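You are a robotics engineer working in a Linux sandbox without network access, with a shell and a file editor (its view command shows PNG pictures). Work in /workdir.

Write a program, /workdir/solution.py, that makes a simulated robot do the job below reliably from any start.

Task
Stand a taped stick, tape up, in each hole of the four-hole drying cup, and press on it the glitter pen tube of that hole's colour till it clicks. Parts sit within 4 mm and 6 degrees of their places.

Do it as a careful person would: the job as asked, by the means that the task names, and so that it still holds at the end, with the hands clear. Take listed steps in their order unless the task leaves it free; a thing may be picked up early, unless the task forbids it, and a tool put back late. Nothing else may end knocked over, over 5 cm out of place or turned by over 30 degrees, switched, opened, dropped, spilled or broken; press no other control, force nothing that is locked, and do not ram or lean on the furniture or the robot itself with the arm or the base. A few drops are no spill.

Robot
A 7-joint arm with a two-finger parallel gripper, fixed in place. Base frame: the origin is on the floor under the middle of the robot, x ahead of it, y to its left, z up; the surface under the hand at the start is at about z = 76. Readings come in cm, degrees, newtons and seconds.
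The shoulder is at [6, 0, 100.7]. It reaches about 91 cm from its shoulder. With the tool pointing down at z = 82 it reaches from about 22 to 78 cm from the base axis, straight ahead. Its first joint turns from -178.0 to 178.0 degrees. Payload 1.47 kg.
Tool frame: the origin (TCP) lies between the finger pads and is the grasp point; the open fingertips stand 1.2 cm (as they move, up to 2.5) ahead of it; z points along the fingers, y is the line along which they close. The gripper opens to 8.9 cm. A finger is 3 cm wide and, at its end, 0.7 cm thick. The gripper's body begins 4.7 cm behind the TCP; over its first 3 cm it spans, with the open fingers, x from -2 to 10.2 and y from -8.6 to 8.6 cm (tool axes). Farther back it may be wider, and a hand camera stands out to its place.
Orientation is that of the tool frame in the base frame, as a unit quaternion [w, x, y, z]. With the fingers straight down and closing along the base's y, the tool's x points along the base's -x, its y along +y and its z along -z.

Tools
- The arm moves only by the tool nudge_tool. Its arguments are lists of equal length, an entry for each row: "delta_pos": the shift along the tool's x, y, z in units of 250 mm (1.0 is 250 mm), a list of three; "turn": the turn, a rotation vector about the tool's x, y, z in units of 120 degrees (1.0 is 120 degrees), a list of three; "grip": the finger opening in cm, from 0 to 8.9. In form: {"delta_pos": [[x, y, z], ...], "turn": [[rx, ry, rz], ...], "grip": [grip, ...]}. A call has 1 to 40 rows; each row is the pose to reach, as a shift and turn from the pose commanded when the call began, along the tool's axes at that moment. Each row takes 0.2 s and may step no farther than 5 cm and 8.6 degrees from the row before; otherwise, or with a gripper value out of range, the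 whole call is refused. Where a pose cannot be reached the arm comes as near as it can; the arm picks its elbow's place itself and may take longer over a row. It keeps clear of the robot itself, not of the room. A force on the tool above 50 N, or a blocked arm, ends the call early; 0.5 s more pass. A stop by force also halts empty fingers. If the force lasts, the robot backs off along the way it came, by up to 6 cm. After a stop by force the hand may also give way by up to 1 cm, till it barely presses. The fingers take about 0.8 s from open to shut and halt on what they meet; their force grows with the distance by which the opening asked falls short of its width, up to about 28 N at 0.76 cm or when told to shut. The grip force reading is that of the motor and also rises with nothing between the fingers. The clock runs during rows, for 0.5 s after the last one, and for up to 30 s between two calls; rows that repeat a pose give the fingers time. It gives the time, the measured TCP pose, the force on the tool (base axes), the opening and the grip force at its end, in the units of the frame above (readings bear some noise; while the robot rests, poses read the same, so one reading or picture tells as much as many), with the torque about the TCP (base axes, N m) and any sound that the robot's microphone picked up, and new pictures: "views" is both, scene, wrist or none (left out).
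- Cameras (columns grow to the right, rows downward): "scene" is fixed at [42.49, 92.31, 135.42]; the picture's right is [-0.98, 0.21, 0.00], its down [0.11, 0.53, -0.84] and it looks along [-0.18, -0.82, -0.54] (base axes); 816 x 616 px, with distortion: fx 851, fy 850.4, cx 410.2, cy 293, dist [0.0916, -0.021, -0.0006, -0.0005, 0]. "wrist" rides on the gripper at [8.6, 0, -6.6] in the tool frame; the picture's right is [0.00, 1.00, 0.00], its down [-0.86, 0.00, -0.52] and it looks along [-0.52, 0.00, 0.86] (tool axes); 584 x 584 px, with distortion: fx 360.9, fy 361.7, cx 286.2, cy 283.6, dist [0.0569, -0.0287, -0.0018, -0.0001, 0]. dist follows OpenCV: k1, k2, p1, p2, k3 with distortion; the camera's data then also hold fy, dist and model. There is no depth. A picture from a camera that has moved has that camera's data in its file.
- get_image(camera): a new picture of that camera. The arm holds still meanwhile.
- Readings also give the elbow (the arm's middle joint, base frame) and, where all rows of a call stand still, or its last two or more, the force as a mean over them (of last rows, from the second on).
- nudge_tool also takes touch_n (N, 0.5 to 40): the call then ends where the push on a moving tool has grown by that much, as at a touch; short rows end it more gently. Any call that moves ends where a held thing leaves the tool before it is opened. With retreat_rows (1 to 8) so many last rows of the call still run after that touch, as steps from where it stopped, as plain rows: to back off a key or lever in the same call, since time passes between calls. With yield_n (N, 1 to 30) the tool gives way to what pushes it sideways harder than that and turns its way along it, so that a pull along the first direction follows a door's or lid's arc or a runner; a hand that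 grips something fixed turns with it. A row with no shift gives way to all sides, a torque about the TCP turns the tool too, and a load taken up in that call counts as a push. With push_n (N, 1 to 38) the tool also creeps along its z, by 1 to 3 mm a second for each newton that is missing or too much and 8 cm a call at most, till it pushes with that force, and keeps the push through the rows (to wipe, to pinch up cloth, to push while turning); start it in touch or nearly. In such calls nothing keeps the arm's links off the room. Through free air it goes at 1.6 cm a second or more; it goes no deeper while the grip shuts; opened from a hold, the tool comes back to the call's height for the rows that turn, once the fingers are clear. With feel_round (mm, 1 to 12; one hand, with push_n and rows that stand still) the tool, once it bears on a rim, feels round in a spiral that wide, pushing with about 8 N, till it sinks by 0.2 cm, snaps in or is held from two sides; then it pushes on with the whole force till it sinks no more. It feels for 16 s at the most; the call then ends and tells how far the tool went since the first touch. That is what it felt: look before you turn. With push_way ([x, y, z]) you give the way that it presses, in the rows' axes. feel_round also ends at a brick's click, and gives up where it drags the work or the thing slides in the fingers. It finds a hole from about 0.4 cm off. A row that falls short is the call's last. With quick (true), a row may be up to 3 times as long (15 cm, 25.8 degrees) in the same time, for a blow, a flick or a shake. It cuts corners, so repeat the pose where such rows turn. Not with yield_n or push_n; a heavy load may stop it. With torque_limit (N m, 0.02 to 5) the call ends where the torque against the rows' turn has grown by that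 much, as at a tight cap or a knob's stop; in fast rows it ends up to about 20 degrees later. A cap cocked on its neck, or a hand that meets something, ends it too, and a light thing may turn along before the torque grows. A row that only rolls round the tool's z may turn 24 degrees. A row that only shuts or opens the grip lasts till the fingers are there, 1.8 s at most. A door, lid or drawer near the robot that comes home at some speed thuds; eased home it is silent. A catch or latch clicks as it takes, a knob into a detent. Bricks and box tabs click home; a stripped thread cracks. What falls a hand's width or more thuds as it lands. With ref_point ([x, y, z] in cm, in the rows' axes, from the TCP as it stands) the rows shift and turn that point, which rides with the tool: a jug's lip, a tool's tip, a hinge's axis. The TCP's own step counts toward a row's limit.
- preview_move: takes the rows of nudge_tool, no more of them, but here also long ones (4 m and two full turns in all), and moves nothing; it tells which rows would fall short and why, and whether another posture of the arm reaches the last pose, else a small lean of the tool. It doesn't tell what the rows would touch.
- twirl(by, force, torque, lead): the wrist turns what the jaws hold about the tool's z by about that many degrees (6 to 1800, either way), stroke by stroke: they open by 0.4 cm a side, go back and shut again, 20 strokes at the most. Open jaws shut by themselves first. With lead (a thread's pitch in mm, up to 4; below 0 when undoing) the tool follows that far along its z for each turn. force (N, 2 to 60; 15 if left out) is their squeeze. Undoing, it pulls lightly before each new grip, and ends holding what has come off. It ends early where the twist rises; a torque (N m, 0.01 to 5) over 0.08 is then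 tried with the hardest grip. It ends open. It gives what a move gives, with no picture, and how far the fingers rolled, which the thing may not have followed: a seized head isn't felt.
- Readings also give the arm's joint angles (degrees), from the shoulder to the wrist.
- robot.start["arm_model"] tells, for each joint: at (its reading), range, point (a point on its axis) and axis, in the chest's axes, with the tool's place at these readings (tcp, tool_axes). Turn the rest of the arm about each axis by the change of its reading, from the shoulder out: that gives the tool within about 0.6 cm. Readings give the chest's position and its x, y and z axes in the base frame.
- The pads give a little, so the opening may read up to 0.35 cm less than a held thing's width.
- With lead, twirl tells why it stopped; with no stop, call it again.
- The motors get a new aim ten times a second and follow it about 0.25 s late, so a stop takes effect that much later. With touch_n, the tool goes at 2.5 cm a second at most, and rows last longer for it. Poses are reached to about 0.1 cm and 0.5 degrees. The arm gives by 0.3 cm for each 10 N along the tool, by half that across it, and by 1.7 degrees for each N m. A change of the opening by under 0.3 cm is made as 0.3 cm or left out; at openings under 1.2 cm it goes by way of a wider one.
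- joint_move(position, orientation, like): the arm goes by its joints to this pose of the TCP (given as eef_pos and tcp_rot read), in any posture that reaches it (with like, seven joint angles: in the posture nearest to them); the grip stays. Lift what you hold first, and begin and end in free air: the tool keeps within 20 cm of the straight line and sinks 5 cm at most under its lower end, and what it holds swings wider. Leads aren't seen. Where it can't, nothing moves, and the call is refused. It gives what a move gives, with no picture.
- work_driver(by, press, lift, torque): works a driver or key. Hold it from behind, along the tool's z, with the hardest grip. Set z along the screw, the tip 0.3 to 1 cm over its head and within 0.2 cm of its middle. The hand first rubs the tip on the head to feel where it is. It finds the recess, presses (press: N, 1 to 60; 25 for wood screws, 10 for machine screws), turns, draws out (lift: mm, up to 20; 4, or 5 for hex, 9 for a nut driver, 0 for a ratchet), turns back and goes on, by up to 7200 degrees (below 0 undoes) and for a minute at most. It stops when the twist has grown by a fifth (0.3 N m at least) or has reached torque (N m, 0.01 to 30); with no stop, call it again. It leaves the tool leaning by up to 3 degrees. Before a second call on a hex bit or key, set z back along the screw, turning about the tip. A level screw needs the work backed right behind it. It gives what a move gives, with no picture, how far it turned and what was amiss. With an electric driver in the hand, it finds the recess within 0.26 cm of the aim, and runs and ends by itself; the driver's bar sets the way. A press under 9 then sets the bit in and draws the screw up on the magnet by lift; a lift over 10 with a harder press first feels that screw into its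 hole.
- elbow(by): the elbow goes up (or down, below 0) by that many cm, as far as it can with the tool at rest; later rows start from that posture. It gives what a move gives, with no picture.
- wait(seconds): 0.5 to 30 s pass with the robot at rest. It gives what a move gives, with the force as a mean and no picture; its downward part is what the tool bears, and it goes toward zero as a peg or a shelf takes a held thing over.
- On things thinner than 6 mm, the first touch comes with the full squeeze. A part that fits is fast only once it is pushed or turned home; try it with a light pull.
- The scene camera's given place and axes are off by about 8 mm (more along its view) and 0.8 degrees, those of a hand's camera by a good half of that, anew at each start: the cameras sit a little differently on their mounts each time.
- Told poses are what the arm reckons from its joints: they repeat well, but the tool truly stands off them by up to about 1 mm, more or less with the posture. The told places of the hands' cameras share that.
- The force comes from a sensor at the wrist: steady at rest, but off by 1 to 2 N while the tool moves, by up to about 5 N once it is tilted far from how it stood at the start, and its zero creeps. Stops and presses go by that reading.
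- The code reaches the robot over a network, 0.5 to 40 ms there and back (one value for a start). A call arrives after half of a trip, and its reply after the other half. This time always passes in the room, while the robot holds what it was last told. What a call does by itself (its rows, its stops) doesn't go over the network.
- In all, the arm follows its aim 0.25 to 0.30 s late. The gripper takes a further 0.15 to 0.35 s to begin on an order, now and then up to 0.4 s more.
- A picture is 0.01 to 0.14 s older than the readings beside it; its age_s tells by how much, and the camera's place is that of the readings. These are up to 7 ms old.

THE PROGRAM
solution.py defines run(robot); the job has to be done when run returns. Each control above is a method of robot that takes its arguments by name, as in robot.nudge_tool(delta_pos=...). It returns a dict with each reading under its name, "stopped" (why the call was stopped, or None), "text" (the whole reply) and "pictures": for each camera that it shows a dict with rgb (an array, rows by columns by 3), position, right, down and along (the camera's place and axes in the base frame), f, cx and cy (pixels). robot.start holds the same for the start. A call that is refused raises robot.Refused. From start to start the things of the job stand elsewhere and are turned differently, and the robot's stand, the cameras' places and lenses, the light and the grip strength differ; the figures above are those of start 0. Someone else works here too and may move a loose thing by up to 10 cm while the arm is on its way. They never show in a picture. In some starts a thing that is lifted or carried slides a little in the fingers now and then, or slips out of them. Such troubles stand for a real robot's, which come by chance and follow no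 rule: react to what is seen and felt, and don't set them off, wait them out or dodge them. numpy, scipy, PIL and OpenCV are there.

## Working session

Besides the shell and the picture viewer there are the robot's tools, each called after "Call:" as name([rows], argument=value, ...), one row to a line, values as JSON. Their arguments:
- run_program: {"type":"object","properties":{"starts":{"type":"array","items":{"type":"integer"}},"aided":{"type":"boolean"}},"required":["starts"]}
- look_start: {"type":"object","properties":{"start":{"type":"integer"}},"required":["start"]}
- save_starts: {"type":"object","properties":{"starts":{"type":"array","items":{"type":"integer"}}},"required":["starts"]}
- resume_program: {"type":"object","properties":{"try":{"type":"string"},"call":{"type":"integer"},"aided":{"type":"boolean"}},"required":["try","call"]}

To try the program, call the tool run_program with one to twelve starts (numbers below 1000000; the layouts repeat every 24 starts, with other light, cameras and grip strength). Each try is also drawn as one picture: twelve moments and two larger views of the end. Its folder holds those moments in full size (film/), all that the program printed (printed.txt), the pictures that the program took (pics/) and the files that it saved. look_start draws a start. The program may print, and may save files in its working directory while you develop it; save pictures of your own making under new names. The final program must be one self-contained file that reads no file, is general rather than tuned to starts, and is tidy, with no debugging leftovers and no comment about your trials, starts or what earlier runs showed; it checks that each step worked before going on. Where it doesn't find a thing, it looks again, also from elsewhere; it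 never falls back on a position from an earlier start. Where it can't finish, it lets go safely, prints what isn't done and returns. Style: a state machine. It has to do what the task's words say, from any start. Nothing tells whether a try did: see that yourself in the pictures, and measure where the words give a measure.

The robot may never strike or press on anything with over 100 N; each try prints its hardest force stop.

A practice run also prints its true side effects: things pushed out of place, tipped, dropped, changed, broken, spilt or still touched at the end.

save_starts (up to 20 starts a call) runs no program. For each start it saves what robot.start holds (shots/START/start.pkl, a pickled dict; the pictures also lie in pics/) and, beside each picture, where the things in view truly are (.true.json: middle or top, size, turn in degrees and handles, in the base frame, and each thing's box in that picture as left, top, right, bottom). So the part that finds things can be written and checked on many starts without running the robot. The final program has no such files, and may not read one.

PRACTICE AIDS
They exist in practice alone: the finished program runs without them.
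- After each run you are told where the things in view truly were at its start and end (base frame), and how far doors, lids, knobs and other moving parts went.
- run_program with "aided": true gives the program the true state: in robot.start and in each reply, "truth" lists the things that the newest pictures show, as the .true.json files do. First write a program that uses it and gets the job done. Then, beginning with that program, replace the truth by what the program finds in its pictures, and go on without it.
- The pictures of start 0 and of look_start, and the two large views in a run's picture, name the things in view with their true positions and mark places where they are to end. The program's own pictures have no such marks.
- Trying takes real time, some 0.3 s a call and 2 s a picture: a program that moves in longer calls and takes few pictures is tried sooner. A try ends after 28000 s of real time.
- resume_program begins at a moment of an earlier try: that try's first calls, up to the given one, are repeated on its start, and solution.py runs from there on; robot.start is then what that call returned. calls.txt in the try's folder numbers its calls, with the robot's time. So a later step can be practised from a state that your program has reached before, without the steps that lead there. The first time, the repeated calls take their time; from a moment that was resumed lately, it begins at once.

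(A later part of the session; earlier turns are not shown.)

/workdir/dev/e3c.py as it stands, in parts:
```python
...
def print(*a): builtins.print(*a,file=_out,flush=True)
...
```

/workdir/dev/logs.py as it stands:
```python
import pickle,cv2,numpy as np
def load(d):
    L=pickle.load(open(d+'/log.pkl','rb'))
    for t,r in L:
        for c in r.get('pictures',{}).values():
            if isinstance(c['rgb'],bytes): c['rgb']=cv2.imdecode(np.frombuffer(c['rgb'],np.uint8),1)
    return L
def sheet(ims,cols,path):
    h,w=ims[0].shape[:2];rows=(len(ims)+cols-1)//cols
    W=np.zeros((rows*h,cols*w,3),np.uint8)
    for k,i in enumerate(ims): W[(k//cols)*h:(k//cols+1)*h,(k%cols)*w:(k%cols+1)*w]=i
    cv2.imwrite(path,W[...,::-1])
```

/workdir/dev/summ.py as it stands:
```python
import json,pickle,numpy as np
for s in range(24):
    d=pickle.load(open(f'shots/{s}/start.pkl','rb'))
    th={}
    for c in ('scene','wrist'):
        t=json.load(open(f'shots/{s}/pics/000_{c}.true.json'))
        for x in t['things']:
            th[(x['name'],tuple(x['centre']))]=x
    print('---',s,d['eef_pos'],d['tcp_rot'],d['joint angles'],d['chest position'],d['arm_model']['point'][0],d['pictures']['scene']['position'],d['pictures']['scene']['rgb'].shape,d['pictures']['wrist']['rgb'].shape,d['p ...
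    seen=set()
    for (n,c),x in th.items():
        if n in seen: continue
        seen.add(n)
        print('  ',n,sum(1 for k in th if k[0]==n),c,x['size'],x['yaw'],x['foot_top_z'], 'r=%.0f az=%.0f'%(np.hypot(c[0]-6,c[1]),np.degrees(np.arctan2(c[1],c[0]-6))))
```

```bash
cd /workdir; cat > /tmp/a.py <<'E'
import sys;sys.path.insert(0,'dev')
from logs import *
L=load('runs/008_start1')
ims=[]
for i,(t,r) in enumerate(L):
    if 'wrist' in r.get('pictures',{}):
        im=r['pictures']['wrist']['rgb'].copy();cv2.putText(im,f'{i} {t}',(5,25),0,.8,(255,0,255),2);ims.append(cv2.resize(im,(390,390),interpolation=cv2.INTER_AREA))
sheet(ims[:20],5,'tmp/s1.png');sheet(ims[30:50],5,'tmp/s2.png');print(len(ims))
print(L[0][1].keys()); print({k:v for k,v in L[0][1]['pictures']['wrist'].items() if k!='rgb'})
print(L[5][1]['text'])
E
python /tmp/a.py; python dev/summ.py
```

```text
56
dict_keys(['stopped', 'text', 'clock', 'eef_pos', 'tcp_rot', 'contact_force', 'wrist_torque', 'width', 'grasp_force', 'joint angles', 'elbow', 'chest position', 'chest axes', 'truth', 'pictures', 'arm_model'])
{'position': array([ 28.07,   2.9 , 115.95]), 'right': array([-1.e-04,  1.e+00,  1.e-04]), 'down': array([ 0.8568, -0.    ,  0.5158]), 'along': array([ 5.158e-01,  2.000e-04, -8.568e-01]), 'f': 360.9, 'cx': 286.2, 'cy': 283.6, 'fy': 361.7, 'dist': array([ 0.0569, -0.0287, -0.0018, -0.0001,  0.    ]), 'model': 'radial', 'age_s': 0.029}
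clock: 14.5
eef_pos: [45.47, 25.77, 103.97]
tcp_rot: [-0.156, 0.677, 0.703, 0.15]
contact_force: [-0.1, -0.2, -0.2]
wrist_torque: [0.02, -0.01, -0.02]
width: 6.01
grasp_force: 0.1
joint angles: [52.0, -10.6, -26.7, 120.1, 20.9, 60.8, -75.9]
elbow: [7.4, -2.11, 130.39]
joints allow a turn about the tool's z of: [250.0, -100.0]
chest position: [-0.02, 0.01, 100.69]
chest axes: [[1.0, 0.0, 0.0], [0.0, 1.0, 0.0], [0.0, 0.0, 1.0]]
--- 0 [33.61, 22.01, 111.31] [-0.001, 0.001, 1.0, 0.002] [48.9, -23.7, -8.0, 115.8, -2.9, 87.7, -138.2] [-0.02, 0.01, 100.7] [6.0, 0.0, 0.0] [ 42.49  92.31 135.42] (616, 816, 3) (584, 584, 3) 360.9
   four-hole drying cup 1 (39.2, 40.5, 81.6) [9.5, 9.3, 11.2] -112.0 [76.0, 87.2] r=52 az=51
   taped stick 4 (17.6, 50.7, 84.8) [0.7, 0.7, 16.5] -46.0 [76.6, 93.1] r=52 az=77
   glitter pen tube 4 (50.6, 23.3, 84.8) [1.2, 1.2, 14.0] -33.0 [77.8, 91.8] r=50 az=28
   peg block 1 (48.9, 24.4, 78.3) [17.0, 7.0, 4.6] -33.0 [76.0, 80.6] r=49 az=30
   stick block 1 (22.0, 46.2, 77.8) [17.0, 7.0, 3.6] -46.0 [76.0, 79.6] r=49 az=71
--- 1 [36.72, 2.89, 109.26] [-0.001, 0.0, 1.0, 0.0] [79.3, -55.0, -41.6, 122.9, -33.6, 101.7, -135.4] [-0.02, 0.01, 100.69] [6.0, 0.0, 0.0] [121.87 -12.65 166.41] (616, 816, 3) (584, 584, 3) 360.9
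   four-hole drying cup 1 (45.3, 29.7, 81.6) [9.5, 9.3, 11.2] -100.0 [76.0, 87.2] r=49 az=37
   taped stick 4 (28.4, 46.9, 84.8) [0.7, 0.7, 16.5] -56.0 [76.6, 93.1] r=52 az=64
   glitter pen tube 4 (64.4, 14.2, 84.8) [1.2, 1.2, 14.0] -21.0 [77.8, 91.8] r=60 az=14
   peg block 1 (62.4, 15.0, 78.3) [17.0, 7.0, 4.6] -21.0 [76.0, 80.6] r=58 az=15
--- 2 [21.29, 41.76, 105.58] [0.0, -0.001, 1.0, 0.001] [68.9, -6.8, 0.9, 109.8, 0.1, 76.9, -110.3] [-0.0, 0.01, 100.7] [6.0, 0.0, 0.0] [103.92  46.85 138.45] (616, 816, 3) (584, 584, 3) 360.9
   four-hole drying cup 1 (49.1, 33.6, 81.6) [9.5, 9.3, 11.2] 13.0 [76.0, 87.2] r=55 az=38
   taped stick 4 (36.2, 53.9, 84.8) [0.7, 0.7, 16.5] -71.0 [76.6, 93.1] r=62 az=61
   glitter pen tube 4 (65.5, 19.2, 84.8) [1.2, 1.2, 14.0] -68.0 [77.8, 91.8] r=63 az=18
   stick block 1 (38.3, 47.9, 77.8) [17.0, 7.0, 3.6] -71.0 [76.0, 79.6] r=58 az=56
--- 3 [45.98, -5.63, 115.91] [0.0, 0.0, 1.0, 0.0] [95.6, -51.6, -54.4, 93.6, -44.5, 114.7, -147.5] [-0.0, 0.0, 100.7] [6.0, 0.0, 0.0] [-11.07  49.27 159.17] (616, 816, 3) (584, 584, 3) 360.9
   four-hole drying cup 1 (54.8, 45.6, 81.6) [9.5, 9.3, 11.2] 167.0 [76.0, 87.2] r=67 az=43
   taped stick 4 (34.8, 57.9, 84.8) [0.7, 0.7, 16.5] -47.0 [76.6, 93.1] r=65 az=64
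   glitter pen tube 4 (70.1, 26.1, 84.8) [1.2, 1.2, 14.0] -32.0 [77.8, 91.8] r=69 az=22
--- 4 [36.68, 38.36, 111.6] [0.0, 0.0, 1.0, 0.0] [49.1, 3.5, 2.3, 88.3, -0.1, 88.2, -128.5] [-0.02, -0.01, 100.72] [6.0, 0.0, 0.0] [ 94.72   8.52 155.17] (616, 816, 3) (584, 584, 3) 360.9
   four-hole drying cup 1 (58.0, 39.8, 81.6) [9.5, 9.3, 11.2] 106.0 [76.0, 87.2] r=65 az=37
   taped stick 4 (36.5, 51.2, 84.8) [0.7, 0.7, 16.5] -24.0 [76.6, 93.1] r=60 az=59
   glitter pen tube 4 (64.9, 17.4, 84.8) [1.2, 1.2, 14.0] -65.0 [77.8, 91.8] r=61 az=16
   stick block 1 (42.3, 48.7, 77.8) [17.0, 7.0, 3.6] -24.0 [76.0, 79.6] r=61 az=53
--- 5 [36.56, 28.34, 109.93] [0.0, -0.001, 1.0, 0.0] [40.9, -11.6, 1.7, 107.6, 0.3, 84.1, -137.5] [0.02, -0.01, 100.69] [6.0, 0.0, 0.0] [ 70.49 -25.85 134.92] (616, 816, 3) (584, 584, 3) 360.9
   four-hole drying cup 1 (40.1, 36.5, 81.6) [9.5, 9.3, 11.2] -131.0 [76.0, 87.2] r=50 az=47
   taped stick 4 (23.0, 54.1, 84.8) [0.7, 0.7, 16.5] -23.0 [76.6, 93.1] r=57 az=73
   glitter pen tube 4 (59.4, 25.5, 84.8) [1.2, 1.2, 14.0] -55.0 [77.8, 91.8] r=59 az=26
   peg block 1 (58.2, 27.2, 78.3) [17.0, 7.0, 4.6] -55.0 [76.0, 80.6] r=59 az=28
   stick block 1 (28.8, 51.6, 77.8) [17.0, 7.0, 3.6] -23.0 [76.0, 79.6] r=56 az=66
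--- 6 [11.78, 33.89, 108.92] [0.001, 0.0, 1.0, 0.0] [80.3, -25.9, 0.1, 121.7, 0.0, 84.2, -99.7] [-0.0, 0.0, 100.72] [6.0, 0.0, 0.0] [ 68.26 -23.03 155.09] (616, 816, 3) (584, 584, 3) 360.9
   four-hole drying cup 1 (53.1, 35.7, 81.6) [9.5, 9.3, 11.2] 161.0 [76.0, 87.2] r=59 az=37
   taped stick 4 (38.9, 55.9, 84.8) [0.7, 0.7, 16.5] -63.0 [76.6, 93.1] r=65 az=60
   glitter pen tube 4 (74.2, 25.2, 84.8) [1.2, 1.2, 14.0] -32.0 [77.8, 91.8] r=73 az=20
--- 7 [37.36, 20.72, 111.23] [0.0, -0.001, 1.0, 0.0] [56.8, -20.4, -18.5, 112.3, -6.4, 87.2, -140.3] [0.0, 0.0, 100.69] [6.0, 0.0, 0.0] [ 58.85  87.75 140.07] (616, 816, 3) (584, 584, 3) 360.9
   four-hole drying cup 1 (45.7, 35.5, 81.6) [9.5, 9.3, 11.2] 71.0 [76.0, 87.2] r=53 az=42
   taped stick 4 (30.6, 52.6, 84.8) [0.7, 0.7, 16.5] -46.0 [76.6, 93.1] r=58 az=65
   glitter pen tube 4 (64.5, 17.7, 84.8) [1.2, 1.2, 14.0] -32.0 [77.8, 91.8] r=61 az=17
   peg block 1 (62.8, 18.8, 78.3) [17.0, 7.0, 4.6] -32.0 [76.0, 80.6] r=60 az=18
   stick block 1 (35.0, 48.1, 77.8) [17.0, 7.0, 3.6] -46.0 [76.0, 79.6] r=56 az=59
--- 8 [1.64, 39.38, 112.87] [0.0, -0.001, 1.0, -0.001] [95.7, -14.7, 0.5, 105.6, 0.1, 89.1, -83.9] [0.02, 0.02, 100.7] [6.0, 0.0, 0.0] [ 40.71 106.55 140.01] (616, 816, 3) (584, 584, 3) 360.9
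   four-hole drying cup 1 (46.7, 46.6, 81.6) [9.5, 9.3, 11.2] 169.0 [76.0, 87.2] r=62 az=49
   taped stick 4 (27.0, 60.5, 84.8) [0.7, 0.7, 16.5] -40.0 [76.6, 93.1] r=64 az=71
   glitter pen tube 4 (65.0, 36.1, 84.8) [1.2, 1.2, 14.0] -23.0 [77.8, 91.8] r=69 az=31
--- 9 [17.19, 35.62, 115.55] [0.0, 0.0, 1.0, -0.001] [72.3, -17.7, 0.2, 103.8, 0.1, 93.9, -107.5] [0.01, 0.01, 100.7] [6.0, 0.0, 0.0] [ 77.91 -14.83 146.42] (616, 816, 3) (584, 584, 3) 360.9
   four-hole drying cup 1 (50.5, 49.4, 81.6) [9.5, 9.3, 11.2] -157.0 [76.0, 87.2] r=66 az=48
   taped stick 4 (27.5, 54.4, 84.8) [0.7, 0.7, 16.5] -46.0 [76.6, 93.1] r=58 az=68
   glitter pen tube 4 (67.7, 29.9, 84.8) [1.2, 1.2, 14.0] -24.0 [77.8, 91.8] r=69 az=26
   stick block 1 (31.9, 49.8, 77.8) [17.0, 7.0, 3.6] -46.0 [76.0, 79.6] r=56 az=63
--- 10 [36.68, 24.32, 110.45] [0.0, 0.0, 1.0, 0.0] [44.7, -16.5, -5.3, 111.2, -1.5, 85.2, -140.2] [0.0, -0.02, 100.72] [6.0, 0.0, 0.0] [ 74.5  -13.51 148.99] (616, 816, 3) (584, 584, 3) 360.9
   four-hole drying cup 1 (37.6, 37.8, 81.6) [9.5, 9.3, 11.2] -81.0 [76.0, 87.2] r=49 az=50
   taped stick 4 (35.6, 57.7, 84.8) [0.7, 0.7, 16.5] -48.0 [76.6, 93.1] r=65 az=63
   glitter pen tube 4 (56.3, 24.2, 84.8) [1.2, 1.2, 14.0] -62.0 [77.8, 91.8] r=56 az=26
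   peg block 1 (55.3, 26.1, 78.3) [17.0, 7.0, 4.6] -62.0 [76.0, 80.6] r=56 az=28
   stick block 1 (39.8, 53.1, 77.8) [17.0, 7.0, 3.6] -48.0 [76.0, 79.6] r=63 az=58
--- 11 [39.69, 23.8, 109.62] [0.0, 0.001, 1.0, 0.0] [46.3, -12.8, -9.6, 109.0, -2.1, 83.6, -142.8] [0.0, -0.0, 100.7] [6.0, 0.0, 0.0] [-15.6   38.86 143.46] (616, 816, 3) (584, 584, 3) 360.9
   four-hole drying cup 1 (46.2, 39.6, 81.6) [9.5, 9.3, 11.2] 124.0 [76.0, 87.2] r=56 az=45
   taped stick 4 (30.3, 53.7, 84.8) [0.7, 0.7, 16.5] -11.0 [76.6, 93.1] r=59 az=66
   glitter pen tube 4 (59.9, 25.7, 84.8) [1.2, 1.2, 14.0] -55.0 [77.8, 91.8] r=60 az=25
   peg block 1 (58.7, 27.4, 78.3) [17.0, 7.0, 4.6] -55.0 [76.0, 80.6] r=59 az=27
   stick block 1 (36.5, 52.5, 77.8) [17.0, 7.0, 3.6] -11.0 [76.0, 79.6] r=61 az=60
--- 12 [-0.43, 47.08, 112.23] [0.0, 0.0, 1.0, 0.0] [97.3, 0.5, 0.4, 90.8, 0.0, 88.7, -82.2] [-0.01, 0.02, 100.7] [6.0, 0.0, 0.0] [ 60.46  -4.79 152.77] (616, 816, 3) (584, 584, 3) 360.9
   four-hole drying cup 1 (44.2, 45.5, 81.6) [9.5, 9.3, 11.2] 144.0 [76.0, 87.2] r=59 az=50
   taped stick 4 (19.7, 59.5, 84.8) [0.7, 0.7, 16.5] -33.0 [76.6, 93.1] r=61 az=77
   glitter pen tube 4 (45.9, 27.1, 84.8) [1.2, 1.2, 14.0] -41.0 [77.8, 91.8] r=48 az=34
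   stick block 1 (25.0, 56.1, 77.8) [17.0, 7.0, 3.6] -33.0 [76.0, 79.6] r=59 az=71
--- 13 [6.07, 35.45, 111.53] [0.0, 0.0, 1.0, 0.0] [88.8, -23.1, 0.8, 115.2, 0.3, 87.9, -90.5] [0.0, 0.01, 100.71] [6.0, 0.0, 0.0] [ 66.26 -14.6  165.74] (616, 816, 3) (584, 584, 3) 360.9
   four-hole drying cup 1 (54.5, 40.3, 81.6) [9.5, 9.3, 11.2] -113.0 [76.0, 87.2] r=63 az=40
   taped stick 4 (42.3, 60.4, 84.8) [0.7, 0.7, 16.5] -58.0 [76.6, 93.1] r=70 az=59
   glitter pen tube 4 (66.9, 17.2, 84.8) [1.2, 1.2, 14.0] -78.0 [77.8, 91.8] r=63 az=16
--- 14 [15.49, 40.13, 106.89] [0.0, 0.0, 1.0, 0.0] [76.4, -13.0, 0.2, 113.9, 0.0, 79.1, -103.4] [-0.01, -0.0, 100.7] [6.0, 0.0, 0.0] [ 94.07 -34.39 183.17] (616, 816, 3) (584, 584, 3) 360.9
   four-hole drying cup 1 (55.9, 31.5, 81.6) [9.5, 9.3, 11.2] 50.0 [76.0, 87.2] r=59 az=32
   taped stick 4 (36.1, 45.8, 84.8) [0.7, 0.7, 16.5] -33.0 [76.6, 93.1] r=55 az=57
   glitter pen tube 4 (73.8, 15.2, 84.8) [1.2, 1.2, 14.0] -70.0 [77.8, 91.8] r=69 az=13
   stick block 1 (41.3, 42.3, 77.8) [17.0, 7.0, 3.6] -33.0 [76.0, 79.6] r=55 az=50
--- 15 [11.89, 39.9, 108.77] [0.0, 0.0, 1.0, 0.0] [81.2, -14.5, 0.4, 112.3, 0.1, 82.2, -98.5] [-0.0, 0.01, 100.72] [6.0, 0.0, 0.0] [ 34.19 -27.94 149.34] (616, 816, 3) (584, 584, 3) 360.9
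   four-hole drying cup 1 (52.5, 34.7, 81.6) [9.5, 9.3, 11.2] 55.0 [76.0, 87.2] r=58 az=37
   taped stick 4 (33.2, 52.8, 84.8) [0.7, 0.7, 16.5] -46.0 [76.6, 93.1] r=59 az=63
   glitter pen tube 4 (64.7, 21.2, 84.8) [1.2, 1.2, 14.0] -14.0 [77.8, 91.8] r=62 az=20
   stick block 1 (37.6, 48.3, 77.8) [17.0, 7.0, 3.6] -46.0 [76.0, 79.6] r=58 az=57
--- 16 [38.93, -4.37, 107.92] [0.0, 0.0, 1.0, -0.001] [66.4, -51.3, -45.4, 122.5, -34.3, 97.3, -150.9] [-0.02, -0.01, 100.69] [6.0, 0.0, 0.0] [-18.95  40.5  144.23] (616, 816, 3) (584, 584, 3) 360.9
   four-hole drying cup 1 (55.9, 39.7, 81.6) [9.5, 9.3, 11.2] -7.0 [76.0, 87.2] r=64 az=39
   taped stick 4 (32.7, 50.9, 84.8) [0.7, 0.7, 16.5] -40.0 [76.6, 93.1] r=57 az=62
   glitter pen tube 4 (72.3, 24.3, 84.8) [1.2, 1.2, 14.0] -26.0 [77.8, 91.8] r=71 az=20
--- 17 [46.24, -1.86, 113.75] [-0.002, 0.0, 1.0, 0.0] [100.8, -55.3, -54.1, 98.0, -46.5, 113.7, -140.1] [-0.0, -0.0, 100.69] [6.0, 0.0, 0.0] [ 21.11  68.82 159.7 ] (616, 816, 3) (584, 584, 3) 360.9
   four-hole drying cup 1 (51.3, 35.1, 81.6) [9.5, 9.3, 11.2] 94.0 [76.0, 87.2] r=57 az=38
   taped stick 4 (30.0, 46.6, 84.8) [0.7, 0.7, 16.5] -40.0 [76.6, 93.1] r=52 az=63
   glitter pen tube 4 (69.7, 16.3, 84.8) [1.2, 1.2, 14.0] -51.0 [77.8, 91.8] r=66 az=14
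--- 18 [38.05, 13.4, 108.41] [0.0, -0.001, 1.0, 0.0] [73.0, -33.9, -36.4, 121.2, -19.3, 87.3, -137.6] [0.0, -0.01, 100.69] [6.0, 0.0, 0.0] [ 87.87  76.55 143.29] (616, 816, 3) (584, 584, 3) 360.9
   four-hole drying cup 1 (48.2, 47.8, 81.6) [9.5, 9.3, 11.2] -84.0 [76.0, 87.2] r=64 az=49
   taped stick 4 (25.6, 58.0, 84.8) [0.7, 0.7, 16.5] -42.0 [76.6, 93.1] r=61 az=71
   glitter pen tube 4 (64.5, 27.8, 84.8) [1.2, 1.2, 14.0] -36.0 [77.8, 91.8] r=65 az=25
   peg block 1 (62.8, 29.0, 78.3) [17.0, 7.0, 4.6] -36.0 [76.0, 80.6] r=64 az=27
--- 19 [35.88, 19.43, 113.02] [0.0, 0.0, 1.0, 0.0] [56.6, -23.5, -17.6, 111.8, -7.0, 90.8, -139.8] [0.01, 0.01, 100.71] [6.0, 0.0, 0.0] [100.92  25.84 144.17] (616, 816, 3) (584, 584, 3) 360.9
   four-hole drying cup 1 (44.8, 43.3, 81.6) [9.5, 9.3, 11.2] 166.0 [76.0, 87.2] r=58 az=48
   taped stick 4 (32.1, 64.5, 84.8) [0.7, 0.7, 16.5] -60.0 [76.6, 93.1] r=70 az=68
   glitter pen tube 4 (61.2, 27.1, 84.8) [1.2, 1.2, 14.0] -37.0 [77.8, 91.8] r=61 az=26
   peg block 1 (59.5, 28.4, 78.3) [17.0, 7.0, 4.6] -37.0 [76.0, 80.6] r=61 az=28
--- 20 [19.74, 41.05, 114.21] [0.0, 0.0, 1.0, 0.0] [70.7, -7.1, 0.7, 95.9, 0.1, 91.2, -108.5] [0.0, -0.01, 100.7] [6.0, 0.0, 0.0] [101.17  36.14 140.11] (616, 816, 3) (584, 584, 3) 360.9
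   four-hole drying cup 1 (47.1, 50.1, 81.6) [9.5, 9.3, 11.2] -78.0 [76.0, 87.2] r=65 az=51
   taped stick 4 (30.4, 68.6, 84.8) [0.7, 0.7, 16.5] -71.0 [76.6, 93.1] r=73 az=70
   glitter pen tube 4 (57.9, 32.6, 84.8) [1.2, 1.2, 14.0] -38.0 [77.8, 91.8] r=61 az=32
   stick block 1 (32.5, 62.7, 77.8) [17.0, 7.0, 3.6] -71.0 [76.0, 79.6] r=68 az=67
--- 21 [37.41, 27.13, 112.59] [0.001, 0.0, 1.0, -0.003] [43.4, -11.2, -2.1, 102.7, -0.7, 88.5, -138.7] [-0.01, -0.01, 100.7] [6.0, 0.0, 0.0] [ 28.03  89.97 155.3 ] (616, 816, 3) (584, 584, 3) 360.9
   four-hole drying cup 1 (45.3, 48.9, 81.6) [9.5, 9.3, 11.2] 113.0 [76.0, 87.2] r=63 az=51
   taped stick 4 (32.1, 68.0, 84.8) [0.7, 0.7, 16.5] -69.0 [76.6, 93.1] r=73 az=69
   glitter pen tube 4 (55.3, 30.6, 84.8) [1.2, 1.2, 14.0] -34.0 [77.8, 91.8] r=58 az=32
   peg block 1 (53.5, 31.8, 78.3) [17.0, 7.0, 4.6] -34.0 [76.0, 80.6] r=57 az=34
--- 22 [47.23, 24.91, 110.12] [0.001, 0.0, 1.0, 0.0] [26.4, 1.0, 4.8, 93.7, -0.1, 85.2, -148.8] [0.01, 0.01, 100.7] [6.0, 0.0, 0.0] [ 42.49  80.06 153.79] (616, 816, 3) (584, 584, 3) 360.9
   four-hole drying cup 1 (60.4, 40.5, 81.6) [9.5, 9.3, 11.2] -116.0 [76.0, 87.2] r=68 az=37
   taped stick 4 (43.9, 56.1, 84.8) [0.7, 0.7, 16.5] -27.0 [76.6, 93.1] r=68 az=56
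   glitter pen tube 4 (70.4, 20.8, 84.8) [1.2, 1.2, 14.0] -21.0 [77.8, 91.8] r=68 az=18
   peg block 1 (68.4, 21.6, 78.3) [17.0, 7.0, 4.6] -21.0 [76.0, 80.6] r=66 az=19
   stick block 1 (49.5, 53.3, 77.8) [17.0, 7.0, 3.6] -27.0 [76.0, 79.6] r=69 az=51
--- 23 [21.09, 44.7, 105.78] [0.0, -0.001, 1.0, -0.001] [70.1, -1.5, 1.3, 103.6, 0.0, 77.9, -108.7] [-0.02, -0.01, 100.71] [6.0, 0.0, 0.0] [ 45.95 -10.44 155.98] (616, 816, 3) (584, 584, 3) 360.9
   four-hole drying cup 1 (50.8, 43.8, 81.6) [9.5, 9.3, 11.2] -24.0 [76.0, 87.2] r=63 az=44
   taped stick 4 (35.5, 61.4, 84.8) [0.7, 0.7, 16.5] -16.0 [76.6, 93.1] r=68 az=64
   glitter pen tube 4 (63.0, 29.3, 84.8) [1.2, 1.2, 14.0] -27.0 [77.8, 91.8] r=64 az=27
   stick block 1 (41.5, 59.7, 77.8) [17.0, 7.0, 3.6] -16.0 [76.0, 79.6] r=69 az=59
```

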